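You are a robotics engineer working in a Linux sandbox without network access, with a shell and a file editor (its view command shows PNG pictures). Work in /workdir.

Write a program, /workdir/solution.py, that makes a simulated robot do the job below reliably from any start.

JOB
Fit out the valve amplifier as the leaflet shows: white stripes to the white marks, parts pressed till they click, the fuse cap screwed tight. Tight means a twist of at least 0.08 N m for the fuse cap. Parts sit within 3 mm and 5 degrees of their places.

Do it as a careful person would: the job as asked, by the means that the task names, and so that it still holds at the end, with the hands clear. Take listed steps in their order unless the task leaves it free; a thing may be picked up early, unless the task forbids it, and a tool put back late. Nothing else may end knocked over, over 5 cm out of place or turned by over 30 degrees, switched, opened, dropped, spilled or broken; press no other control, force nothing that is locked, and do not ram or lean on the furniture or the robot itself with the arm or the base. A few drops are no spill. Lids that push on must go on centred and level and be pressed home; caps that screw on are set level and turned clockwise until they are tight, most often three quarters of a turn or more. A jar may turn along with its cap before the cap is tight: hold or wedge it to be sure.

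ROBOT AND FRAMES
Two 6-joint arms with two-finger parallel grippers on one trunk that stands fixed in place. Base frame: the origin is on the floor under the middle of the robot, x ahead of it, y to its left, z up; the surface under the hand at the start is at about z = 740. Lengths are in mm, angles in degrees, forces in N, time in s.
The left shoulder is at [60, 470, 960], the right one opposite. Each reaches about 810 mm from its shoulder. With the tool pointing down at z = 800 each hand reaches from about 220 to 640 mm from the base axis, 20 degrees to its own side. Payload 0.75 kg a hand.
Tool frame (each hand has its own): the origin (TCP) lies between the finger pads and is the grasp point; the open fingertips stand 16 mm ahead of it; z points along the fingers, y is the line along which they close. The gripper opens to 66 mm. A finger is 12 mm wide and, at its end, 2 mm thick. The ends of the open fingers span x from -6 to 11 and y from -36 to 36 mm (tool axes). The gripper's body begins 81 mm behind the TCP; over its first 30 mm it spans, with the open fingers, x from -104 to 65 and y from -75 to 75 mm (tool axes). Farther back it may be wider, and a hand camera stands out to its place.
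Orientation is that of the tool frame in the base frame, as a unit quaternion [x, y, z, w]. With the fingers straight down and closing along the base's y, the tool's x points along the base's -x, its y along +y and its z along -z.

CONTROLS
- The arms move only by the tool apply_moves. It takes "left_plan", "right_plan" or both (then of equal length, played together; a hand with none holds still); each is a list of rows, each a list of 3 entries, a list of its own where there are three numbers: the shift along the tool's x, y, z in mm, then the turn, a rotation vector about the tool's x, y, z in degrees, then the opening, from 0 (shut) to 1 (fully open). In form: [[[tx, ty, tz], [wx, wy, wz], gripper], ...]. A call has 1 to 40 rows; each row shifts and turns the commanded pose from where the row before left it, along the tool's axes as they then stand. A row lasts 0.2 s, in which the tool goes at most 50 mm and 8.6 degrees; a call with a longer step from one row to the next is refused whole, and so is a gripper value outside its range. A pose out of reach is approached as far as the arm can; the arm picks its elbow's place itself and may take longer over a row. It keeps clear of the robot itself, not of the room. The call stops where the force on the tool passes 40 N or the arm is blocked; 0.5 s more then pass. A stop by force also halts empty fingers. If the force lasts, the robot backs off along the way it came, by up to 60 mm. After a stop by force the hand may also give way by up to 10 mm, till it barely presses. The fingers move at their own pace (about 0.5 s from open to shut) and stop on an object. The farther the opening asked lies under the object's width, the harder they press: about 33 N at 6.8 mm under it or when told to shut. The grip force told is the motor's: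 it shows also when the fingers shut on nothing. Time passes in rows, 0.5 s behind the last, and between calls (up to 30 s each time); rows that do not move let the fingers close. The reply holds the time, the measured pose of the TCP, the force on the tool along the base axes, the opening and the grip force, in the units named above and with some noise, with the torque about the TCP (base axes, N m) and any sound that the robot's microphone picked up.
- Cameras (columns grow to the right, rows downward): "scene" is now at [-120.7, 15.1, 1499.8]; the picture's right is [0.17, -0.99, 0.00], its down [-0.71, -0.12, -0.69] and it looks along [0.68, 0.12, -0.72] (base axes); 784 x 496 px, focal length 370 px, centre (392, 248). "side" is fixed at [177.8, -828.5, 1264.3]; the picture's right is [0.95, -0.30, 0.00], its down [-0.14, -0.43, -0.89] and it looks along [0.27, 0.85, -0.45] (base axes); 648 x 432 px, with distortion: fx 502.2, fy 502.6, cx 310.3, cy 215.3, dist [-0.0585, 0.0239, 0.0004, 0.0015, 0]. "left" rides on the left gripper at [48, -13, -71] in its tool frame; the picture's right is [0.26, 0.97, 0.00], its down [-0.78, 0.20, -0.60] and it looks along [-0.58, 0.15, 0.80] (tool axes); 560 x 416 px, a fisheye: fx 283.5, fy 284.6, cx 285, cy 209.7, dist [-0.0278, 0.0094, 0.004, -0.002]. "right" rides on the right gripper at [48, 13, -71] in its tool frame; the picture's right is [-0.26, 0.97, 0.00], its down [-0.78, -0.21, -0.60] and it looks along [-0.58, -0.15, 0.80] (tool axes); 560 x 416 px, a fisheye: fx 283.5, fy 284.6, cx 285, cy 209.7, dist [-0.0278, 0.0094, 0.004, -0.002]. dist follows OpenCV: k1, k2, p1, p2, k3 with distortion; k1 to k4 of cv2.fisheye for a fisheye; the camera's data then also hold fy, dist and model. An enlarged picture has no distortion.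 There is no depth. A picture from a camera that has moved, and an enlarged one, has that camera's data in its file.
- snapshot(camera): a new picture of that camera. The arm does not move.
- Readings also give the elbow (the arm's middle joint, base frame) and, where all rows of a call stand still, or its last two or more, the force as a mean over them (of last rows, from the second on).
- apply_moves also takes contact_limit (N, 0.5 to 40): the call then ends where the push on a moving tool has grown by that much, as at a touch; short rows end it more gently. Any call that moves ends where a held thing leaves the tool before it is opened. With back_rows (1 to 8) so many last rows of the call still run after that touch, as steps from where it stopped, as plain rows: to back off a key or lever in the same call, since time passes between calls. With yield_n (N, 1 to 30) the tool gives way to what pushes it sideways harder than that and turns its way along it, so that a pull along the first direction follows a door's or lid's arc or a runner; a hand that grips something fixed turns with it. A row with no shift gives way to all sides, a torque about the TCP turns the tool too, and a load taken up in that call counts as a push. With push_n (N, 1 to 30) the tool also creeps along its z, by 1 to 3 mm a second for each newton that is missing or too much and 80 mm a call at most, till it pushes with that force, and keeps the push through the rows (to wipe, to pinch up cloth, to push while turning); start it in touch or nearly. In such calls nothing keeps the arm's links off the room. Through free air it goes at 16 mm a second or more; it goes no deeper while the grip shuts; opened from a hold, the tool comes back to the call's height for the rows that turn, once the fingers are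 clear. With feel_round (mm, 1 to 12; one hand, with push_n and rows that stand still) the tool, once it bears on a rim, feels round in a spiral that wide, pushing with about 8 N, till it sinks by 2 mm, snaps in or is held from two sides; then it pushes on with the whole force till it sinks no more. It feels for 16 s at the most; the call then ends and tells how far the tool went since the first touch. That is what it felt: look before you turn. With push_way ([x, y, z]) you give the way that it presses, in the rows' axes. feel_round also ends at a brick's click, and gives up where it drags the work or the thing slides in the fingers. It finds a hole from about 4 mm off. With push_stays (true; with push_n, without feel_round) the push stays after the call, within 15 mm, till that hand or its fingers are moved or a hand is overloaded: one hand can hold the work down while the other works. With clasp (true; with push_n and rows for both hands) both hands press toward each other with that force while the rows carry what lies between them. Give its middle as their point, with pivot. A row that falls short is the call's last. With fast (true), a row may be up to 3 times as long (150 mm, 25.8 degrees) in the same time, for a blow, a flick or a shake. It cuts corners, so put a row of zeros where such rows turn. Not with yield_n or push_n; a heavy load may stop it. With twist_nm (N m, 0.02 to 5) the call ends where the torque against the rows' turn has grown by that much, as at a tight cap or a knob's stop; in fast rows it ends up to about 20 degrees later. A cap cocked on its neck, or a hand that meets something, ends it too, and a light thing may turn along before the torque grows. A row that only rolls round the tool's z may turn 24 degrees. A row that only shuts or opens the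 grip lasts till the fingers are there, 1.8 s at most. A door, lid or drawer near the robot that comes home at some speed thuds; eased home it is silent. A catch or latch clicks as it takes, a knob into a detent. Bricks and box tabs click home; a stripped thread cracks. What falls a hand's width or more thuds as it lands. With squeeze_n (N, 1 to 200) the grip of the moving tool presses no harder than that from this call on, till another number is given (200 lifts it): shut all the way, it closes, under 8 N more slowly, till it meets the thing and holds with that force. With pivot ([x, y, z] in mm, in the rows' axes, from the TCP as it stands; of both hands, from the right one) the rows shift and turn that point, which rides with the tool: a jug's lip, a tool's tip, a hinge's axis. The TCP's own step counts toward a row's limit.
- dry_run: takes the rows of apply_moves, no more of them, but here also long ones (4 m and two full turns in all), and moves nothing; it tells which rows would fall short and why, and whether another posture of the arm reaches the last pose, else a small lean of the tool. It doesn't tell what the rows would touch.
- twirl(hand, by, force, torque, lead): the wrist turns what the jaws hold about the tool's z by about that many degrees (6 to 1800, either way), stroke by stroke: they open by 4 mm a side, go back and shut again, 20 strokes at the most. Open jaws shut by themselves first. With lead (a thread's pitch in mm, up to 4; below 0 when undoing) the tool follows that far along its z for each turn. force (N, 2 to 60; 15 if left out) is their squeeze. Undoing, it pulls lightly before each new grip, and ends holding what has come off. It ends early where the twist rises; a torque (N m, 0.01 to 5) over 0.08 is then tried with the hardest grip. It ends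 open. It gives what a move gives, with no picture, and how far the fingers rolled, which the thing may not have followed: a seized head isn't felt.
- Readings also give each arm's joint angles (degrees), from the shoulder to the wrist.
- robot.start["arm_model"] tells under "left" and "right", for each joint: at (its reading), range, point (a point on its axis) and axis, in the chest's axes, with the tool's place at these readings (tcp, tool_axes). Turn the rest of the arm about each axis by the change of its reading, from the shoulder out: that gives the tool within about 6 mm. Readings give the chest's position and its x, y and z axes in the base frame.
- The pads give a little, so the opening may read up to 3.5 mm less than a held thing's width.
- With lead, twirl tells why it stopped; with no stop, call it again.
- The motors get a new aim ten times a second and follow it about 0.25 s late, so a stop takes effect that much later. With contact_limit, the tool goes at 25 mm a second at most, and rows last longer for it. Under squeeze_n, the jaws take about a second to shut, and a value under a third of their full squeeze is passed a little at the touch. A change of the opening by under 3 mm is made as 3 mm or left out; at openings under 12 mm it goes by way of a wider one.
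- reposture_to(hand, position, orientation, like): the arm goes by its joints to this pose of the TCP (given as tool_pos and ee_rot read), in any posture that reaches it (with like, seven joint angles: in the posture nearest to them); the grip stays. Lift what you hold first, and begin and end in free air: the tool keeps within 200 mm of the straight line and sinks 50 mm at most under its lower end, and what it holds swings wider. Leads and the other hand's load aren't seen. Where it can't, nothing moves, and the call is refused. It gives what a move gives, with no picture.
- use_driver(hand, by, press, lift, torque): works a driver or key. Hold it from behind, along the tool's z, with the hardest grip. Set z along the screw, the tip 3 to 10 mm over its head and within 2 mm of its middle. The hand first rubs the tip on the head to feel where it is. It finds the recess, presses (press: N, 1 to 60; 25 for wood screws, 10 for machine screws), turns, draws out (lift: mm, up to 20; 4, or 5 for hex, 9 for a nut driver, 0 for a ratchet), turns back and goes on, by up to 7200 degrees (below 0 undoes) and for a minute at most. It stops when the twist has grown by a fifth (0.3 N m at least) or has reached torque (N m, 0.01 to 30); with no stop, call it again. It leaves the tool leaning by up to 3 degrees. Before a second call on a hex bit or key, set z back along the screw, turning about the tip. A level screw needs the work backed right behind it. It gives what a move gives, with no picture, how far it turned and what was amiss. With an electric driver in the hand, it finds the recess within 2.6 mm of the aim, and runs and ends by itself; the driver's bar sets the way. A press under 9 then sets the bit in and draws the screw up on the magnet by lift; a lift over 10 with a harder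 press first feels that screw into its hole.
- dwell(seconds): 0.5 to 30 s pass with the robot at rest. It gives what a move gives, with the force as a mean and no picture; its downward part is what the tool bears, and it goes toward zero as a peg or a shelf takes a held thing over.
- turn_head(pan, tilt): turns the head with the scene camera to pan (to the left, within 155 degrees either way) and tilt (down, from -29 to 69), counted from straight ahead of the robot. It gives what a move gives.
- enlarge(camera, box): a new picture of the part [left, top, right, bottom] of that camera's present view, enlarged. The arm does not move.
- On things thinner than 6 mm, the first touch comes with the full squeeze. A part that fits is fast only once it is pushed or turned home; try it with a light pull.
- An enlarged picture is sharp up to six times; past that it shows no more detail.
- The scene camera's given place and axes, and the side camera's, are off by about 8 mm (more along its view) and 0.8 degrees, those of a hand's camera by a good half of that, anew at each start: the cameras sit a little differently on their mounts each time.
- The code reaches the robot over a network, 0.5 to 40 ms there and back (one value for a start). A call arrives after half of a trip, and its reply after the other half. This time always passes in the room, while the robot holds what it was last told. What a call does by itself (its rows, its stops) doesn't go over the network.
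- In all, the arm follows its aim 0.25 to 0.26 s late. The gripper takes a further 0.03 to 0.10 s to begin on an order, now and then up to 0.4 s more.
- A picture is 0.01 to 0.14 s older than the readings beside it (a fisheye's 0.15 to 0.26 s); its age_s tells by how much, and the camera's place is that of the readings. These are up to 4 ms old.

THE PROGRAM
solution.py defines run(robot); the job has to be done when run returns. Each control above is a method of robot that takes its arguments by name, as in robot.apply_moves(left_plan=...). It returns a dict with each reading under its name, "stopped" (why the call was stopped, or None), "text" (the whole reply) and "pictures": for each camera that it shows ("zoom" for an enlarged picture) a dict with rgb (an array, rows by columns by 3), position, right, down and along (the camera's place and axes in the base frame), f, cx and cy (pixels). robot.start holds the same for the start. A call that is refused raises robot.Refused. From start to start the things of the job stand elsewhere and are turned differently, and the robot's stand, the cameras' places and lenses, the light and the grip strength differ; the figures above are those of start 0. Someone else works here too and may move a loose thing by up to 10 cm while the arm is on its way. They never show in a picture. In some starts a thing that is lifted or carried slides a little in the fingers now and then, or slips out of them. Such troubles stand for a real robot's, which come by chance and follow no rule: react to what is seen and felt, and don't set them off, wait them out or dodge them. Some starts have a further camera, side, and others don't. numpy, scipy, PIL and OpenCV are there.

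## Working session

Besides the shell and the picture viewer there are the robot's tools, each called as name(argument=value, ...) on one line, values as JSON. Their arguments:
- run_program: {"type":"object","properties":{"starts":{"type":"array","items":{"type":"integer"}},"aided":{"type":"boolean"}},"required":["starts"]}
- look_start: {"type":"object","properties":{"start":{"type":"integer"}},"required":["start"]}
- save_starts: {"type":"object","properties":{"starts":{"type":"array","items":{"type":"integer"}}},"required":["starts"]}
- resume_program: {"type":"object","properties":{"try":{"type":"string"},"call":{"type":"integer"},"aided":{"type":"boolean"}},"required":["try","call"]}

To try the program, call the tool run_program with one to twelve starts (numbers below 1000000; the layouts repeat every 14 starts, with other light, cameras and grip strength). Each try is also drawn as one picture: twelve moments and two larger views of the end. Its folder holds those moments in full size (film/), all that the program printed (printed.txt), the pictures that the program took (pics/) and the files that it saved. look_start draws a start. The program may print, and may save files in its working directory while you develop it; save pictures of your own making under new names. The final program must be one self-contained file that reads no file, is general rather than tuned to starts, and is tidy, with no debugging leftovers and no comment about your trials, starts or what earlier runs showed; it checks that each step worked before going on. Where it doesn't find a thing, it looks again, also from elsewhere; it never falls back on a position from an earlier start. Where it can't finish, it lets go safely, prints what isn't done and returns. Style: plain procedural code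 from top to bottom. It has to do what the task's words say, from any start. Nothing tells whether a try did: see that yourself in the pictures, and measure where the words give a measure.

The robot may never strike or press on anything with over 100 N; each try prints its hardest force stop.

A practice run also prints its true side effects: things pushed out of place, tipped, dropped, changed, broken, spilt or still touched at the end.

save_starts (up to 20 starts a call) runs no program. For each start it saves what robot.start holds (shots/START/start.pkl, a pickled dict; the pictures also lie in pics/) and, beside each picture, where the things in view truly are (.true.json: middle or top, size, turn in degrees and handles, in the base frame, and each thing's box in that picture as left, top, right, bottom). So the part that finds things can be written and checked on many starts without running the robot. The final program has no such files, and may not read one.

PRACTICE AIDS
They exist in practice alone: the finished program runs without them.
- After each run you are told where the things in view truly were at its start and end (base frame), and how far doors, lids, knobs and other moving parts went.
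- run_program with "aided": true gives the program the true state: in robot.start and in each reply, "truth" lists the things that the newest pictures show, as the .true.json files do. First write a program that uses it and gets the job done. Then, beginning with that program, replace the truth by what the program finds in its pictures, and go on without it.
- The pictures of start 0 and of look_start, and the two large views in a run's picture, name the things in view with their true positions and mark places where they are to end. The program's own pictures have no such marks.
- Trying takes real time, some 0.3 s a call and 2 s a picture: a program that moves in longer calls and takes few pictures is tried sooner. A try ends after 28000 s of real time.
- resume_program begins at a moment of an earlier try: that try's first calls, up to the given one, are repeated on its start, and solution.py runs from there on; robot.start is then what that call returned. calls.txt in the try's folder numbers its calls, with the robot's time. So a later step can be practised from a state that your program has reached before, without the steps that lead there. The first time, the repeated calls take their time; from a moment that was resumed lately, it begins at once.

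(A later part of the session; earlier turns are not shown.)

```bash
cd /workdir; cat src/45_look.py src/50_find.py
```

```text
# ---------------------------------------------------------------------------------------------
# Looking, and calibrating the arms and cameras on the chassis and the fingers
# ---------------------------------------------------------------------------------------------
def told_pose(picture):
    u, _, vt = np.linalg.svd(np.column_stack([picture["right"], picture["down"], picture["along"]]))
    return frame(picture["position"], u @ vt)


def camera_pose(camera):
    return state.head if camera == "scene" else tool(camera) @ arms[camera].mount


def hand_solids(hand, T, width):
    return placed(T, PALM[hand] + finger_solids(width))


def forearm_solids(hand, q):
    frames = links(hand, q)
    return placed(frames[2] @ ry(90), [FOREARM_SOLID]) + placed(frames[1], [UPPER_ARM_SOLID])


def look(camera, points):
    """An enlarged picture that takes in the points."""
    lens = state.lenses[camera]
    q = carry(inv(camera_pose(camera)), points)
    if camera == "scene":
        flat = q[:, :2] / np.maximum(q[:, 2:], 1)
    else:
        off_axis = np.arctan2(norm(q[:, :2], axis=1), q[:, 2])[:, None]
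        flat = unit(q[:, :2]) * off_axis * (1 + lens["dist"][0] * off_axis ** 2)
    size = np.array(lens["rgb"].shape[1::-1])
    pixels = np.clip(flat * lens["f"] + [lens["cx"], lens["cy"]], 0, size)
    shape = size if camera == "scene" else np.array([400, 400])
    half = shape / 2 * np.clip((np.ptp(pixels, axis=0) / shape).max(), 1 / 6, 1)
    middle = np.clip((pixels.min(0) + pixels.max(0)) / 2, half, size - half)
    box = np.round(np.r_[middle - half, middle + half]).astype(int).tolist()
    picture = state.robot.enlarge(camera=camera, box=box)["pictures"]["zoom"]
    view = view_of({**picture, "rgb": np.float32(picture["rgb"] * state.gains[camera])}, camera_pose(camera))
    for hand, arm in arms.items():
        solids = hand_solids(hand, tool(hand), arm.width)
        view.covers += solids[-4:] if hand == camera else solids + forearm_solids(hand, joints(hand))
    view.robot = list(view.covers)
    return view


def ball(centre, radius):
    return centre + radius * np.vstack([np.eye(3), -np.eye(3)])


def camera_sighting(view, outline, T, slide, swing, tries):
    """The camera's pose in the frame of a known thing that is about at T, with weights for it."""
    scale = np.array([slide] * 3 + [swing] * 3)
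    found = fit([view], outline, T, freedom(view.camera, scale[:3], scale[3:]), tries)
    again = fit([view], outline, found.pose, freedom(view.camera, 3 * scale[:3], 3 * scale[3:]), 0)
    doubt = again.spread * np.outer(3 * scale, 3 * scale) + np.diag([0.3] * 3 + [0.08] * 3) ** 2
    return Record(camera=inv(again.pose) @ view.camera, score=again.score, support=again.support,
                  weights=np.linalg.cholesky(np.linalg.inv(doubt)).T)


def table_colour(view, chassis):
    """The colour of the bare table in a view of the chassis: a grey half as bright as the sockets' white tops."""
    tops = carry(chassis, np.vstack([ring_points(r - 3, h, 12, (x, y)) for x, y, r, h, _ in SOCKETS]))
    white = np.percentile(sample(view.rgb, project(view, tops)), 70, axis=0)
    shades = view.rgb[::6, ::6].reshape(-1, 3) / white + 0.001
    greys = shades[(shades.max(1) < 1.3 * shades.min(1)) & (np.abs(shades[:, 1] - 0.52) < 0.17)]
    return 0.52 * white * np.median(np.vstack([greys / greys[:, 1:2], np.ones(3)]), 0)


def solve_calibration():
    """The joints' offsets, the cameras' mounts and the chassis' place that agree best with the sightings."""
    spread = np.r_[np.tile([1.2, 1, 1, 3, 2.5, 2.5, 0.06, 3.5, 3.5, 6, 0.45, 0.45, 0.45], 2), 30, 30, 5]

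    def unpack(x):
        x = x * spread
        mounts = {hand: MOUNT[hand] @ turned(x[13 * i + 10:13 * i + 13], x[13 * i + 7:13 * i + 10])
                  for i, hand in enumerate(HANDS)}
        return dict(zip(HANDS, (x[:7], x[13:20]))), mounts, state.first_chassis @ turned([0, 0, x[28]], [*x[26:28], 0])

    def misfit(x):
        offsets, mounts, chassis = unpack(x)
        rows = [x]
        for hand, motors, seen in state.sightings:
            camera = mounts[hand]
            if motors is not None:
                camera = inv(chassis) @ forward(hand, true_joints(hand, motors, offsets[hand])) @ camera
            miss = inv(seen.camera) @ camera
            rows.append(seen.weights @ np.r_[miss[:3, 3], turn_of(miss)])
        return np.concatenate(rows)

    result = least_squares(misfit, state.calibration, loss="soft_l1", f_scale=2, ftol=1e-4)
    state.calibration = result.x
    offsets, mounts, world.chassis = unpack(result.x)
    for hand, arm in arms.items():
        arm.offsets, arm.mount = offsets[hand], mounts[hand]
    return norm(result.fun[len(spread):].reshape(-1, 6), axis=1)


# ---------------------------------------------------------------------------------------------
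# Finding the parts
# ---------------------------------------------------------------------------------------------
def plan_view(views, low, high, parts=(), scale=4 / 3):
    """Pictures taken from one place, joined and redrawn as a camera there sees the table that looks straight down;
    low and high are the corners (x, y) and scale the pixels to a millimetre. Known things are covered up."""
    width, height = np.round((np.array(high) - low) * scale).astype(int)
    xs, ys = low[0] + (np.arange(width) + 0.5) / scale, high[1] - (np.arange(height) + 0.5) / scale
    total, weights = np.zeros((height, width, 3), np.float32), np.zeros((height, width), np.float32)
    for view in views:
        for rows in np.array_split(np.arange(height), 12):
            pixels = project(view, np.stack(np.meshgrid(xs, ys[rows], [LYING]), -1)[:, :, 0])
            weight = np.clip(np.minimum(pixels, view.size - pixels).min(-1) / 20, 1e-4, 1)
            total[rows] += sample(view.raw, pixels) * weight[..., None]
            weights[rows] += weight
    total /= weights[..., None]
    eye = view.camera[:3, 3]
    plan = view_of({"rgb": total, "f": scale * (eye[2] - LYING), "cx": (eye[0] - low[0]) * scale,
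                    "cy": (high[1] - eye[1]) * scale}, frame(eye) @ rx(180))
    body, *features = chassis_solids()
    plan.free, plan.covers = (weights > 0.05).astype(np.float32), [body]
    cover_up(plan, view.robot + features + bodies(parts))
    return plan


def cover_up(plan, solids, left=0):
    """Leave the solids' places in a plan view out of the search: wholly, or with some left, for edges only."""
    covered = np.zeros(plan.free.shape, np.uint8)
    for solid in solids:
        if (solid.points[:, 2] < plan.camera[2, 3] - 20).all():
            corners = cv2.convexHull(np.round(project(plan, solid.points)).astype(np.int32))
            cv2.fillConvexPoly(covered, corners, 1)
            cv2.polylines(covered, [corners], True, 1, 4)
    plan.free[covered > 0] *= left


def soft(value, zero, one):
    return np.clip((value - zero) / (one - zero), 0, 1)


def disc(radius):
    return cv2.getStructuringElement(cv2.MORPH_ELLIPSE, (2 * radius + 1, 2 * radius + 1))


def colours(view):
    """For each colour that the parts have, how much (0 to 1) each pixel is of it."""
    if "colours" not in view.maps:
        r, g, b = np.log(view.rgb + 8).transpose(2, 0, 1)
        light = view.rgb.mean(2) / TABLE_GREY
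        green, blue = soft(g - np.maximum(r, b), 0.06, 0.17), soft(b - np.maximum(r, g), 0.25, 0.5)
        plain = soft(np.maximum(np.maximum(r, g), b) - np.minimum(np.minimum(r, g), b), 0.45, 0.28)
        grey = plain * (1 - green)
        smooth = cv2.GaussianBlur(g, (0, 0), 2)
        shaded = soft(np.hypot(*np.gradient(smooth)), 0.002, 0.007)
        view.maps["colours"] = {
            "blue": blue, "yellow": soft(np.minimum(r, g) - b, 0.6, 0.9) * soft(r - g, 0.55, 0.4),
            "rust": soft(r - g, 0.35, 0.6) * soft(g - b, 0, 0.18), "dark": soft(light, 0.75, 0.5) * grey,
            "grey": grey * soft(light, 0.3, 0.5), "glass": plain * soft(light, 1.15, 0.85) * soft(light, 0.25, 0.4),
            "shaded": cv2.blur(shaded, (5, 5)), "pale": grey * soft(light, 1.2, 1.45), "green": green}
    return view.maps["colours"]


def paint_points(kind, T, eye):
    """For each of the part's colours, points in its middle that should show it."""
    across = unit(np.cross(T[:3, 2], eye - T[:3, 3]))
    return [(colour, np.array([T[:3, 3] + z * T[:3, 2] + s * half * across
                               for z in np.linspace(z0, z1, 5) for s in (-1, 0, 1)]))
            for colour, z0, z1, half in kind.paint]


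def paint_score(plan, kind, T):
    score = 1
    for colour, points in paint_points(kind, T, plan.camera[:3, 3]):
        pixels = project(plan, points)
        seen = inside(plan, pixels) & (sample(plan.free, pixels) > 0.1)
        score *= 0.1 + 0.9 * (sample(colours(plan)[colour], pixels) @ seen) / max(seen.sum(), 5)
    return score ** (1 / len(kind.paint))


def resting(kind, stance, x, y, yaw):
    """The pose of a part on a mat whose middle is over x, y."""
    if stance == "lying":
        return shift(x, y, MAT + 0.95 * kind.radius) @ rz(yaw) @ ry(90) @ shift(z=-kind.height / 2)
    T = shift(x, y, MAT + 1.15 * kind.pins) @ rz(yaw)
    return flipped(kind, T) if stance == "inverted" else T


def flipped(kind, T):
    return T @ shift(z=kind.height) @ ry(180)


def yaws_of(kind, stance):
    """The turns about the vertical in which a part at rest looks different."""
    if stance == "lying" or kind is COVER:
        return range(0, 180 if kind in (COVER, SCREEN, FUSE) else 360, 10)
    return range(0, 360, 20) if kind in KNOBS and stance == "standing" else [0]


def slid_sum(layers, cells, weights, rows, columns, border):
    """The weighted sum of the layers' values at the cells, for every shift in rows and columns."""
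    total = np.zeros((len(rows), len(columns)), np.float32)
    for layer, (i, j), weight in zip(layers, np.clip(cells, -border, border) + border, weights):
        total += weight * layer[rows[0] + j:rows[-1] + 1 + j, columns[0] + i:columns[-1] + 1 + i]
    return total


def rough_places(plan, kind, stance, count, cell=4, border=60):
    """The likeliest poses of a part in a plan view, by sliding its outline and colours over it."""
    eye = plan.camera[:3, 3]
    shrink = lambda image: np.pad(cv2.blur(image, (cell, cell))[cell // 2::cell, cell // 2::cell], border)
    free = shrink(np.floor(plan.free))
    edges = np.pad(edge_maps(plan, cell), [(0, 0)] + [(border - 1, border - 1)] * 2) * free + 0.1 * (1 - free)
    paints = {colour: shrink(colours(plan)[colour] * np.ceil(plan.free)) for colour, *_ in kind.paint}
    height, width = np.array(edges.shape[1:]) - 2 * border
    blocks = lambda n: np.array_split(np.arange(n), int(n * cell / max(0.22 * plan.f, 55)) + 1)
    yaws = yaws_of(kind, stance)
    score = np.zeros((len(yaws), height, width), np.float32)
    whole = Record(**{**vars(plan), "free": None, "covers": [], "size": plan.size + 2000, "centre": plan.centre + 1000})
    level = carry(resting(kind, stance, 0, 0, 0), Z * kind.height / 2)[2]
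    for rows, columns in itertools.product(blocks(height), blocks(width)):
        pixel = np.array([columns.mean(), rows.mean()]) * cell + cell // 2
        around = np.s_[rows[0] + border - 15:rows[-1] + border + 15, columns[0] + border - 15:columns[-1] + border + 15]
        if any((layer[around] > 0.4).sum() < 3 for layer in paints.values()):
            continue
        for k, yaw in enumerate(yaws):
            T = resting(kind, stance, *on_level(plan, pixel, level)[:2], yaw)
            to_cells = lambda pixels: np.round((pixels - pixel) / cell).astype(int)
            traced = trace(whole, kind.outline, T, np.zeros((1, 6)))
            edge = slid_sum([edges[i] for i in edge_layers(traced)], to_cells(traced.pixels - 1000),
                            traced.weight / traced.weight.sum(), rows, columns, border)
            for colour, points in paint_points(kind, T, eye):
                edge = edge * (0.1 + slid_sum([paints[colour]] * 15, to_cells(project(plan, points)), [0.06] * 15,
                                              rows, columns, border)) ** (1 / len(kind.paint))
            score[k, rows[0]:rows[-1] + 1, columns[0]:columns[-1] + 1] = edge
    places = []
    for _ in range(count):
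        k, j, i = np.unravel_index(score.argmax(), score.shape)
        if score[k, j, i] > 0.02:
            x, y, _ = on_level(plan, np.array([i, j]) * cell + cell // 2, level)
            places.append(resting(kind, stance, x, y, yaws[k]))
        alike = np.arange(k - 3, k + 4) % len(yaws) if kind in LONG + [COVER] else slice(None)
        score[alike, max(j - 4, 0):j + 5, max(i - 4, 0):i + 5] = -1
    return places


def middle_of(kind, T):
    return carry(T, Z * kind.height / 2)


def leeway(kind, stance, T, slide, rise, swing=7):
    """How a part at rest may differ from the pose T."""
    middle = middle_of(kind, T)
    if stance == "lying":
        return freedom(frame(middle) @ rz(heading(T[:3, 2])), (slide, slide, rise), (0, 6, swing))
    lean = 5 if kind.pins else 2 if kind is COVER else 0.7
    return freedom(frame(middle), (slide, slide, rise), (lean, lean, swing * (len(yaws_of(kind, stance)) > 1)))


def floor_under(point):
    return MAT if any((np.abs(carry(inv(T), point)[:2]) < (160, 140)).all() for T in world.trays) else TABLE


def on_deck(kind, T):
    return (np.abs(carry(inv(world.chassis), middle_of(kind, T))[:2]) < (148, 98)).all()


def matched(view, kind, stance, T, tries=0, slide=4, rise=None):
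    """The part as it fits a view near T, with scores of 0 to 1 for its edges alone and with its colours."""
    found = fit([view], kind.outline, T, leeway(kind, stance, T, slide, rise or 1.2 + 1.3 * (stance == "lying")), tries)
    whole = kind.outline(carry(inv(found.pose), view.camera[:3, 3]))[:, 9].sum()
    edges = min(found.score, found.support / (0.6 * whole))
    score = edges * paint_score(view, kind, found.pose)
    if kind is FUSE and stance == "lying":      # so small a thing is easily matched by chance
        score *= score
    return Record(kind=kind, stance=stance, pose=found.pose, edges=edges, score=score)


def on_its_floor(plan, kind, T):
    """The pose T, which is meant for a mat, moved along the line of sight to what the part rests on."""
    ray = middle_of(kind, T) - plan.camera[:3, 3]
    high, low = (shift(*ray * (floor - MAT) / ray[2]) @ T for floor in (DECK, floor_under(middle_of(kind, T))))
    return high if on_deck(kind, high) else low


def solids_of(part):
    return placed(part.pose, part.kind.solids)


def bodies(parts):
    return [solids_of(part)[0] for part in parts]


def overlaps(part, solids):
    axis = carry(part.pose, np.outer(np.linspace(0.15, 0.85, 6) * part.kind.height, Z))
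    return any(depth_outside(solid, axis).min() < 0.3 * part.kind.radius for solid in solids)


def near_stand(kind, T):
    return norm(world.stands[kind is FUSE][:, :2] - T[:2, 3], axis=1).min() < 4 + kind.radius


def candidates(plan, kind, stances, count):
    """Parts of a kind that the plan view may show."""
    found = []
    for stance in stances:
        places = [on_its_floor(plan, kind, T) for T in rough_places(plan, kind, stance, count)]
        if stance == "standing" and kind.pins:
            places = [T for T in places if near_stand(kind, T)]
        quick = sorted([(matched(plan, kind, stance, T), T) for T in places], key=lambda pair: -pair[0].score)
        found += [part for part, _ in quick]
        found += [matched(plan, kind, stance, T, 4) for part, T in quick[:count // 2] if part.score > 0.1]
    return found


def likeliest(found, wanted, others):
    """The best candidates, so many of each kind, that overlap neither each other, nor some other parts, nor the
    chassis. One counts for less where a hand has failed to find its like."""
    taken, wanted, kept = chassis_solids() + bodies(others), list(wanted), []
    failures = lambda part: sum(other.kind is part.kind and overlaps(part, bodies([other])) for other in world.refuted)
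    found = [Record(**{**vars(part), "score": part.score * 0.55 ** failures(part)}) for part in found]
    for part in sorted(found, key=lambda part: -part.score):
        if part.kind in wanted and part.score > 0.2 and not overlaps(part, taken + bodies(kept)):
            wanted.remove(part.kind)
            kept.append(part)
    return kept


def is_clear(part):
    """Whether a part's score is one that chance doesn't give."""
    return part.score > (0.38 if part.kind in LONG else 0.55) or part.edges > 0.7 and part.score > 0.35


def patches(mask):
    """The pixels of a mask's largest patches, the largest first."""
    _, labels, sizes, _ = cv2.connectedComponentsWithStats(mask.astype(np.uint8))
    return [np.argwhere(labels == 1 + i)[:, ::-1] for i in np.argsort(-sizes[1:, 4])[:6]]


def squared(points):
    """The four poses of the level rectangle round some points."""
    (x, y), _, turn = cv2.minAreaRect(points[:, :2].astype(np.float32))
    return [shift(x, y, points[0, 2]) @ rz(turn + quarter) for quarter in (0, 90, 180, 270)]


def find_trays(plan):
    """The two trays and their ring stands."""
    mat = cv2.morphologyEx((colours(plan)["green"] > 0.5).astype(np.uint8), cv2.MORPH_OPEN, disc(9))
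    mat = cv2.morphologyEx(mat, cv2.MORPH_CLOSE, disc(16))
    left = np.arange(len(mat))[:, None] < project(plan, world.chassis[:3, 3])[1]
    trays = []
    for half, stands, guesses in ((left, STANDS, world.trays[:1]), (~left, FUSE_STAND, world.trays[1:])):
        guesses += [T for patch in patches(mat * half)[:1] for T in squared(on_level(plan, patch[::7], MAT))]
        if not guesses:
            raise Trouble("a tray is not in view")
        edges = tray_edges(stands)
        found = [fit([plan], lambda eye: edges, T, freedom(T, (6, 6, 0), (0, 0, 2))) for T in guesses]
        trays.append(max(found, key=lambda f: f.support).pose)
    world.trays, world.stands, world.tray_solids = trays, [], []
    for T, stands in zip(trays, (STANDS, FUSE_STAND)):
        world.stands.append(carry(T, [(x, y, 0) for x, y, *_ in stands]))
        solids = placed(T, TRAY_SOLIDS + [drum(r, 0, h, (x, y)) for x, y, r, _, h in stands])
        world.tray_solids += solids
        cover_up(plan, solids[1:5] + solids[5:] * (stands is STANDS), 0.4)


def bench():
    """The span (in y) of the table that the trays and what lies between them take up."""
    edges = np.vstack([carry(T, TRAY_SOLIDS[0].points) for T in world.trays])[:, 1]
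    return edges.min(), edges.max()


def on_bench(part, margin):
    low, high = bench()
    return low - margin < middle_of(part.kind, part.pose)[1] < high + margin


def find_leaflet(plan):
    """The leaflet, which stands at the back of the table."""
    pale = cv2.erode(cv2.morphologyEx(colours(plan)["pale"], cv2.MORPH_CLOSE, disc(2)), disc(4))
    pages = [on_level(plan, patch[::5], TABLE) for patch in patches(pale > 0.5) if len(patch) > 900]
    pages, world.backdrop = [page for page in pages if page[:, 0].min() > 680], []
    if pages:
        paper = np.vstack(pages)
        world.backdrop = [hull(np.vstack([paper + [x, 0, z] for x, z in ((-6, 0), (150, 0), (150, 300), (54, 300))]))]
        cover_up(plan, [hull(np.vstack([paper + 15 * X, paper + [150, 0, 1]]))])


def find_parts(plan, wanted, former=()):
    """The loose parts (so many of each kind) in a plan view: first those that show clearly in their usual stances,
    then the best of the rest, in any stance or as they were seen before."""
    parts, wanted, doubtful = [], list(wanted), []
    for kind in [kind for kind in SEARCH_ORDER if kind in wanted]:
        found = candidates(plan, kind, STANCES[kind][0], 6 + 3 * wanted.count(kind))
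        if kind is FUSE:        # it hardly shows, but its stand does
            found = [matched(plan, FUSE, "standing", resting(FUSE, "standing", *world.stands[1][0, :2], 0), 0, 1)]
            found[0].score += 0.45 * inside(plan, project(plan, found[0].pose[:3, 3]))
        doubtful += found
        for part in filter(is_clear, likeliest([part for part in found if on_bench(part, 70)], wanted, parts)):
            cover_up(plan, bodies([part]))
            wanted.remove(kind)
            parts.append(part)
    for kind in set(wanted):
        doubtful += candidates(plan, kind, sum(STANCES[kind], []), 9)
    doubtful = [part for part in doubtful if on_bench(part, 20)]
    doubtful += [Record(**{**vars(part), "score": 0.33}) for part in former]
    return parts + likeliest(doubtful, wanted, parts)
```

```bash
cd /workdir; cat src/55_room.py src/65_start.py src/70_slide.py
```

```text
# ---------------------------------------------------------------------------------------------
# Keeping clear. What is on the table is a map of heights, also kept grown by several margins.
# ---------------------------------------------------------------------------------------------
MAP_CORNER, MAP_SIZE = np.array([100, -700]), np.array([850, 1450])
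MARGINS = (0, 1, 2, 3, 5, 8, 12, 20)
# The robot's own base and the arms' pedestals; the arms stay within its breadth, as there may be a wall beside it.
BOUNDS = [block((0, 175), (-640, 640), (TABLE, 835)), *(drum(95, TABLE, 915, SHOULDER[hand][:2]) for hand in HANDS),
          *(block((0, 950), (side * 640, side * 750), (TABLE, 2000)) for side in (-1, 1))]
PALM_POINTS = {hand: np.vstack([skin(hull(s.points + 5 * np.sign(s.points - s.middle)), 20) for s in PALM[hand]])
               for hand in HANDS}
FINGER_POINTS = np.array([(x, y, z) for z in (16.5, 13, 9, 4, -2, -9, -17, -26, -36, -48, -60)
                          for sizes in [[np.interp(-z, -FINGER[:, 0], column) for column in FINGER.T]]
                          for x in np.linspace(*sizes[1:3], 3) for y in sizes[3:]])
FOREARM_POINTS = np.vstack([ring_points(42, z, 8) for z in range(0, 340, 30)])
HOME = {hand: posture(hand, shift(270, -SIDE[hand] * 500, 1030) @ rz(SIDE[hand] * 10) @ DOWN) for hand in HANDS}


def chassis_solids():
    return placed(world.chassis, CHASSIS_SOLIDS + [solid for part in world.fitted for solid in solids_of(part)])


def map_room(*left_out):
    """Draw the maps of heights anew, without some loose parts."""
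    top = np.full(MAP_SIZE, TABLE, np.float32)
    loose = [solid for part in world.loose if part not in left_out for solid in solids_of(part)]
    for solid in BOUNDS + chassis_solids() + world.tray_solids + world.backdrop + loose:
        low, high = (np.clip(corner[:2] - MAP_CORNER + extra, 0, MAP_SIZE).astype(int)
                     for corner, extra in ((solid.points.min(0), 0), (solid.points.max(0), 2)))
        x, y = (np.arange(low[i], high[i]) + MAP_CORNER[i] for i in (0, 1))
        a, b, c, d = solid.planes.T
        c = np.where(np.abs(c) < 1e-6, 1e-6, c)
        levels = -(x[:, None, None] * a + y[:, None] * b + d) / c
        above, below = levels[..., c > 0].min(-1), levels[..., c < 0].max(-1)
        patch = top[low[0]:high[0], low[1]:high[1]]
        patch[:] = np.maximum(patch, np.where(above >= below, above, 0))
    world.heights = [top]
    for margin in range(1, MARGINS[-1] + 1):
        top = cv2.dilate(top, disc(1) if margin % 2 else np.ones((3, 3), np.uint8)) + np.float32(0.4)
        world.heights += [top] if margin in MARGINS else []


def clearance(points):
    """For each set of points, the widest margin that it keeps, or minus how deep it sinks in."""
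    cells = np.clip(np.round(points[..., :2] - MAP_CORNER).astype(int), 0, MAP_SIZE - 1)
    cells, z = cells[..., 0] * MAP_SIZE[1] + cells[..., 1], points[..., 2]
    room = np.minimum((z - world.heights[0].ravel()[cells]).min(-1), 0)
    for margin, heights in zip(MARGINS[1:], world.heights[1:]):
        free = room >= 0
        room[free] = np.where((z[free] > heights.ravel()[cells[free]]).all(-1), margin, room[free])
    return room


def crowding(room):
    """The cost of so small a clearance."""
    return np.interp(room, [-12, -4, 0, 1, 2, 3, 5, 8], [60, 16, 5, 3, 1.8, 1, 0.3, 0])


def hand_points(hand, width):
    finger = FINGER_POINTS + [0, width / 2, 0]
    return np.vstack([finger, finger * [1, -1, 1], PALM_POINTS[hand]])


def arm_points(hand, q, width, load=None):
    """Points of the hand, of what it holds and round the forearm."""
    frames = links(hand, q)
    held = [carry(frames[-1] @ load.pose, load.kind.points)] if load else []
    return np.vstack([carry(frames[-1], hand_points(hand, width)), *held, carry(frames[2] @ ry(90), FOREARM_POINTS)])


def arm_solids(hand, q, width, load=None):
    T = forward(hand, q)
    return hand_solids(hand, T, width) + forearm_solids(hand, q) + (placed(T, solids_of(load)) if load else [])


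def way_is_free(hand, corners, width, load, others):
    """Whether the arm keeps clear of the table's things, the trunk and some other solids along the way."""
    path = np.vstack([corners[0], paced(hand, corners, 20, 5)])
    points = np.array([arm_points(hand, q, width, load) for q in path])
    travelled = np.r_[0, np.cumsum(norm(np.diff(points[:, :len(FINGER_POINTS)], axis=0), axis=2).max(1))]
    away = np.array([travelled, travelled[-1] - travelled])
    for kept, wanted in ((clearance(points), 20), (gap(points[:, ::2], others), 35)):
        if (kept < np.minimum((kept[[0, -1], None] + 0.1 * away - 4).min(0), wanted)).any():
            return False
    ahead = points[:, :-len(FOREARM_POINTS), 0].min(1)
    return ahead.min() > min(60, ahead[0] - 5, ahead[-1] - 5)


def raised(hand, q, height):
    """The posture with the tool so much higher, and nearer to the shoulder if need be."""
    T = shift(z=height) @ forward(hand, q)
    inward = unit((SHOULDER[hand] - T[:3, 3]) * [1, 1, 0])
    found = posture(hand, np.array([shift(*inward * d) @ T for d in range(0, 100, 10)]))
    return next((p for p in found if np.abs(p - q).max() < 70), q)


def travel(hand, goal, rest=1):
    """Take the arm to a posture by a free way."""
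    if np.isnan(goal).any():
        raise Trouble("a place is out of reach")
    start, arm, other = joints(hand), arms[hand], arms[OTHER[hand]]
    others = arm_solids(OTHER[hand], joints(OTHER[hand]), other.width, other.load)
    ways = [[raised(hand, start, a), raised(hand, goal, b)] for a, b in
            ((0, 0), (50, 0), (0, 50), (60, 60), (120, 50), (50, 120), (130, 130), (200, 200))]
    ways += [[raised(hand, start, a), HOME[hand], raised(hand, goal, a)] for a in (0, 70, 150)]
    chance = np.random.default_rng(0)
    for height in np.tile([0, 70, 140], 25):
        via = (start + goal) / 2 + chance.normal(size=6) * [25, 20, 20, 35, 20, 50]
        via = np.clip(via, LOWEST + [9, 9, 30, 9, 14, 9], HIGHEST - 9)
        ways.append([raised(hand, start, height), via, raised(hand, goal, height)])
    way = next((way for way in ways if way_is_free(hand, [start, *way, goal], arm.width, arm.load, others)), None)
    if not way:
        raise Trouble("there is no free way for the arm")
    follow({hand: paced(hand, [start, *way, goal])}, rest)
    if norm(tool(hand)[:3, 3] - forward(hand, goal)[:3, 3]) > 30:
        raise Trouble("the arm fell short of where it was to go")


def park(*hands):
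    for hand in hands:
        if np.abs(joints(hand) - HOME[hand]).max() > 5:
            travel(hand, HOME[hand])


def withdraw(hand, height=40):
    """Take the hand straight up, or else back, as far as it reaches."""
    T = tool(hand)
    for goal in (shift(z=height) @ T, shift(z=height / 2) @ T @ shift(z=-height / 2), T @ shift(z=-height)):
        if np.abs(posture(hand, goal, 1) - joints(hand)).max() < 50:
            return straight(hand, goal, 10, 0)


# ---------------------------------------------------------------------------------------------
# Getting the lie of the land
# ---------------------------------------------------------------------------------------------
FOOTPRINT = np.array([(x, y, 0) for x in (-152, 152) for y in (-100, 100)], float)


def begin(robot):
    state.robot, state.heard, state.lenses = robot, "", robot.start["pictures"]
    world.fitted, world.loose, world.measured, world.refuted, world.trays = [], [], [], [], []
    world.heights = [np.full(MAP_SIZE, TABLE)] * len(MARGINS)
    for hand in HANDS:
        arms[hand] = Record(offsets=np.zeros(7), mount=MOUNT[hand], trim=np.zeros((2, 6)), opening=OPENING, load=None)
    note(robot.start)
    for hand in HANDS:
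        reset_aim(hand)
    go_home()


def go_home():
    follow({hand: paced(hand, [joints(hand), HOME[hand]]) for hand in HANDS})


def turn_head(pan, tilt):
    note(state.robot.turn_head(pan=pan, tilt=tilt))
    state.head = told_pose(state.robot.snapshot(camera="scene")["pictures"]["scene"])


def way_to_go(T, goal):
    return norm(carry(goal, FOOTPRINT) - carry(T, FOOTPRINT), axis=1).max()


def chassis_view(camera, T, points=FOOTPRINT * 1.15):
    view = look(camera, carry(T, points))
    view.covers += placed(T, bodies(world.fitted))
    return view


def red_deck(view):
    """The pose in which the deck covers most of what is red in a view. The red side may draw it too near."""
    r, g, b = view.rgb.transpose(2, 0, 1)
    red = np.float32((r > 1.7 * g) & (r > 1.7 * b) & (r > 60) & (g < 1.35 * b + 8))
    cells, found = np.stack(np.meshgrid(*[np.arange(-480, 480, 4)] * 2, [0]), -1)[:, :, 0], []
    for yaw in np.arange(0, 180, 1.5):
        T = shift(500, 50, DECK) @ rz(yaw)
        pixels = project(view, carry(T, cells))
        cover = cv2.blur(sample(red, pixels) * inside(view, pixels), (69, 49))
        found.append((cover.max(), T @ shift(*cells.reshape(-1, 3)[cover.argmax()])))
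    return max(found, key=lambda pair: pair[0])[1]


def find_chassis():
    """Find the chassis anywhere on the table with the scene camera."""
    deck = red_deck(look("scene", np.array([(x, y, DECK) for x in (230, 760) for y in (-170, 280)])))
    view, found = look("scene", ball(deck[:3, 3] + 20 * X, 210)[[0, 1, 3, 4]]), []
    for T in (shift(farther) @ deck @ rz(turn) for farther in (3, 18, 33, 48) for turn in (0, 180)):
        view.covers = view.robot + placed(T, bodies(world.fitted))
        found.append(fit([view], chassis_outline, T, freedom(T, (10, 10, 0), (0, 0, 2)), 4, 2))
    best = max(found, key=lambda f: f.support)
    if best.score < 0.3:
        raise Trouble("the chassis is not in view")
    world.chassis = best.pose
    return view


def check_chassis():
    """Look where the chassis is now; tell by how much it has moved."""
    before = world.chassis
    found = fit([chassis_view("scene", before)], chassis_outline, before, freedom(before, (6, 6, 0), (0, 0, 2)), 4)
    world.chassis = found.pose
    if found.score < 0.4:
        park(*HANDS)
        find_chassis()
    return way_to_go(before, world.chassis)


def aimed(hand, point, tilt, roll, side):
    """The tool's pose at a point, leaning away from the shoulder."""
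    return shift(*point) @ rz(heading(point - SHOULDER[hand])) @ ry(-tilt) @ rx(side) @ DOWN @ rz(roll)


def calibrate():
    """Find the joints' offsets and the cameras' places and colour casts from views of the fingers and the chassis."""
    state.gains, greys = dict.fromkeys(("scene", *HANDS), 1), {}
    first = camera_sighting(find_chassis(), chassis_outline, world.chassis, 8, 0.7, 4)
    state.first_chassis, state.sightings, state.calibration = world.chassis, [], np.zeros(29)
    for hand in HANDS:
        for opening in (30, OPENING):
            edges = finger_edges(grip(hand, opening))
            view = look(hand, carry(tool(hand), [(10, -48, 16), (10, 48, 16), (-20, 0, -20), (22, 0, 16)]))
            view.covers = []
            state.sightings.append((hand, None, camera_sighting(view, lambda eye: edges, tool(hand), 4.5, 0.4, 8)))
            solve_calibration()
        for tilt, roll, side, far in ((25, 0, 0, 170), (25, 130, 0, 190), (50, 20, 25, 190), (15, -130, 0, 190),
                                      (40, -30, -30, 150)):
            T = aimed(hand, world.chassis[:3, 3] - [30, SIDE[hand] * 30, 0], tilt, roll, side) @ shift(-25, 0, -far)
            inward = unit(SHOULDER[hand] - T[:3, 3]) * [1, 1, 0]
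            postures = posture(hand, np.array([shift(*inward * d) @ T for d in range(0, 300, 10)]))
            for q in postures[postures[:, 4] > 10][:1]:
                follow({hand: paced(hand, [joints(hand), q])}, 2)
                view = chassis_view(hand, world.chassis)
                seen = camera_sighting(view, chassis_outline, world.chassis, 8, 2.5, 6)
                if seen.score > 0.45:
                    state.sightings.append((hand, arms[hand].motors, seen))
                    greys.setdefault(hand, []).append(table_colour(view, view.camera @ inv(seen.camera)))
                misfits = solve_calibration()
        follow({hand: paced(hand, [joints(hand), HOME[hand]])})
    view = chassis_view("scene", world.chassis)
    seen = camera_sighting(view, chassis_outline, world.chassis, 8, 0.7, 4)
    if seen.score < 0.4 or way_to_go(inv(first.camera), inv(seen.camera)) > 5 or len(misfits) < 11:
        raise Trouble("the chassis did not stay in view")
    state.head, greys["scene"] = world.chassis @ seen.camera, [table_colour(view, view.camera @ inv(seen.camera))]
    state.gains = {camera: TABLE_GREY / np.median(colours_seen, 0) for camera, colours_seen in greys.items()}


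def wanted_kinds():
    kinds = [job.kind for job in JOBS if job not in world.fitted]
    for arm in arms.values():
        if arm.load:
            kinds.remove(arm.load.kind)
    return kinds


def survey():
    """Look the whole table over for the trays, the leaflet and the parts that are still to be fitted.
    The part that a hand's camera has just measured keeps that pose."""
    park(*HANDS)
    tiles = (look("scene", np.array([(x, y, LYING) for x in xs for y in ys]))
             for xs in ((240, 540), (510, 830)) for ys in ((200, 570), (-130, 240), (-470, -90)))
    plan = plan_view(tiles, (220, -520), (860, 620))
    find_trays(plan)
    find_leaflet(plan)
    known, wanted = [part for part in world.loose if part in world.measured], wanted_kinds()
    for part in known:
        wanted.remove(part.kind)
    cover_up(plan, bodies(known))
    found = find_parts(plan, wanted, [part for part in world.loose if part not in known])
    world.loose = known + [part for part in found
                           if is_clear(part) or part.kind is not FUSE or part.stance == "standing"]
    map_room()


def look_down(hand, spot, radius, height):
    """A view from the hand's camera, as steeply from above as it gets, of a patch of the table, or None."""
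    eyes = np.array([aimed(hand, spot, tilt, roll, 0) @ shift(-25, 0, -height)
                     for tilt in range(0, 60, 10) for roll in (0, 180)])
    eyes = np.array([along(C[:3, 3], spot - C[:3, 3], C[:3, 0]) for C in eyes @ arms[hand].mount])
    postures = posture(hand, eyes @ inv(arms[hand].mount))
    cost = strain(postures) + (eyes[:, 2, 2] + 1) * 10 + np.nan_to_num(np.abs(postures - joints(hand)).max(1)) / 200
    if not np.isfinite(cost.min()):
        return None
    park(OTHER[hand])
    travel(hand, postures[cost.argmin()], 2)
    return look(hand, ball(spot, radius)[[0, 1, 3, 4]])


def search(kind):
    """Look for a part that the scene camera does not show with the hands' cameras, patch by patch."""
    side, found = 1 if kind.pins or kind is SCREEN else -1, []
    spots = [(x, side * y, LYING) for y in (230, 430, 0, -230, -430) for x in (620, 380)]
    for spot in np.array([world.chassis[:3, 3], *spots]):
        view = look_down("left" if spot[1] > 0 else "right", spot, 170, 250)
        if view:
            found += find_parts(plan_view([view], spot[:2] - 175, spot[:2] + 175, world.loose), [kind])
        if any(map(is_clear, found)):
            break
    if not found:
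        world.refuted = []
        raise Trouble(f"the {kind.name} is not to be seen")
    world.loose.append(max(found, key=lambda part: part.score))
    map_room()


# ---------------------------------------------------------------------------------------------
# Drawing the chassis up to where the hands can work on it from above
# ---------------------------------------------------------------------------------------------
# The stout features: their place, the height and width of a grasp on them, and its turns.
HANDLES = ([((x, y), max(height - 4.5, 11.5), 2 * radius, range(0, 360, 15)) for x, y, radius, height, _ in SOCKETS]
           + [(TRANSFORMER, 26, 50, (90, 270)), (FUSE_HOLDER, 14, 18, range(0, 360, 15))])


def chassis_goal(yaw):
    """Turned so, at the table's front edge, between the trays, with the fuse holder right under a hand."""
    corners = carry(rz(yaw), FOOTPRINT)
    left, right = (carry(T, TRAY_SOLIDS[0].points)[:, 1] for T in world.trays)
    low, high = right.max() + 16 - corners[:, 1].min(), left.min() - 16 - corners[:, 1].max()
    places = [shift(242 - corners[:, 0].min(), y, DECK) @ rz(yaw)
              for y in np.linspace(min(low, (low + high) / 2), max(high, (low + high) / 2), 30)]
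    reach = lambda T: min(norm(carry(T, (*FUSE_HOLDER, 0))[:2] - SHOULDER[hand][:2]) for hand in HANDS)
    return min(places, key=lambda T: abs(T[1, 3] - 25) + 5 * max(reach(T) - 583, 0))


def handle_options(hand, goal):
    """For each of the chassis' stout features, a hand's best grasps for sliding it to the goal."""
    pull, options = unit(goal[:3, 3] - world.chassis[:3, 3]), []
    for place, height, width, turns in HANDLES:
        rows, holds = grasps([height], range(-56, 57, 8), turns)
        holds = shift(*place) @ holds
        poses = world.chassis @ holds
        cost = pose_costs(hand, poses, width + 12, [backed(40), lambda _: between(world.chassis, goal, 0.5) @ holds])
        cost += strain(posture(hand, goal @ holds)) + (rows[:, 1] / 45) ** 2 + 2 * (1 - (poses[:, :3, 1] @ pull) ** 2)
        options += [Record(hold=holds[i], cost=cost[i], width=width, point=carry(poses[i], PAD))
                    for i in np.argsort(cost)[:12:2] if cost[i] < 20]
    return options


def choose_handles(goal):
    """Two grasps, well apart, that share the pull about evenly."""
    pull, pairs = unit(goal[:3, 3] - world.chassis[:3, 3]), []
    for a, b in itertools.product(*(handle_options(hand, goal) for hand in HANDS)):
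        span = b.point - a.point
        if norm(span) > 110:
            couple = np.cross((a.point + b.point) / 2 - world.chassis[:3, 3], pull)[2] / norm(span)
            pairs.append((a.cost + b.cost + 8 * abs(couple) + 400 / norm(span), a, b))
    for _, *pair in sorted(pairs, key=lambda entry: entry[0])[:150]:
        left, right = (posture(hand, world.chassis @ handle.hold) for hand, handle in zip(HANDS, pair))
        if gap(arm_points("left", left, OPENING), arm_solids("right", right, OPENING)) > 30:
            return dict(zip(HANDS, pair))
    return None


def drag(goal):
    """With both hands on the chassis, pull and steer it by as much force as it turns out to take."""
    start, lefts = world.chassis, [np.inf] * 4
    holds = {hand: shift(z=-3) @ inv(start) @ tool(hand) for hand in HANDS}
    widths = {hand: arms[hand].width for hand in HANDS}
    first = here = np.array([carry(tool(hand), PAD) for hand in HANDS])
    pull, couple = 4 * unit(goal[:3, 3] - start[:3, 3]), np.zeros(3)
    for _ in range(35):
        lefts.append(way_to_go(world.chassis, goal))
        if not 8 < lefts[-1] < lefts[-5] - 3 or any(abs(arms[hand].width - widths[hand]) > 4 for hand in HANDS):
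            break
        want, plans = between(world.chassis, goal, min(1, 22 / lefts[-1])), {}
        for hand, force in zip(HANDS, (pull + couple, pull - couple)):
            path = line(hand, world.chassis @ holds[hand], want @ holds[hand], 8)
            plans[hand] = rows_along(hand, path, [jacobian(hand, q, PAD)[:, :3] @ force for q in path])
        play(plans, 0)
        wanted = carry(want @ inv(world.chassis), here)
        here = np.array([carry(tool(hand), PAD) for hand in HANDS])
        lags = (wanted - here) * [1, 1, 0]
        pull, couple = pull + 0.11 * lags.mean(0), couple + 0.15 * (lags[0] - lags[1])
        couple *= 6 / max(norm(couple), 6)
        while max(norm(pull + couple), norm(pull - couple)) > 7:
            pull *= 0.97
        turn = rz(heading(here[1] - here[0]) - heading(first[1] - first[0]))
        world.chassis = shift(*here.mean(0)[:2]) @ turn @ shift(*-first.mean(0)[:2]) @ start
    play({hand: rows_along(hand, line(hand, tool(hand), world.chassis @ holds[hand], 8)) for hand in HANDS})


def slide_chassis(goal):
    """Take hold of the chassis, draw it towards the goal and let go."""
    map_room()
    stops = (between(world.chassis, goal, share) for share in (1, 0.6, 0.3))
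    stop, handles = next(((T, h) for T in stops for h in [choose_handles(T)] if h), (None, None))
    if not handles:
        raise Trouble("there is no hold on the chassis")
    for hand, handle in handles.items():
        arms[hand].opening = handle.width + 12
        travel(hand, posture(hand, world.chassis @ handle.hold @ shift(z=-40)))
        straight(hand, world.chassis @ handle.hold, 8)
        settle_at(hand, world.chassis @ handle.hold, PAD, 1.5)
    with contextlib.suppress(Trouble):      # the chassis may stick, or a hand slip off it
        if all([grip(hand, 0) > handle.width - 6 for hand, handle in handles.items()]):
            drag(stop)
    for hand, handle in handles.items():
        grip(hand, handle.width + 14)
    map_room()
    for hand in HANDS:
        withdraw(hand)
    park(*HANDS)
    check_chassis()
```

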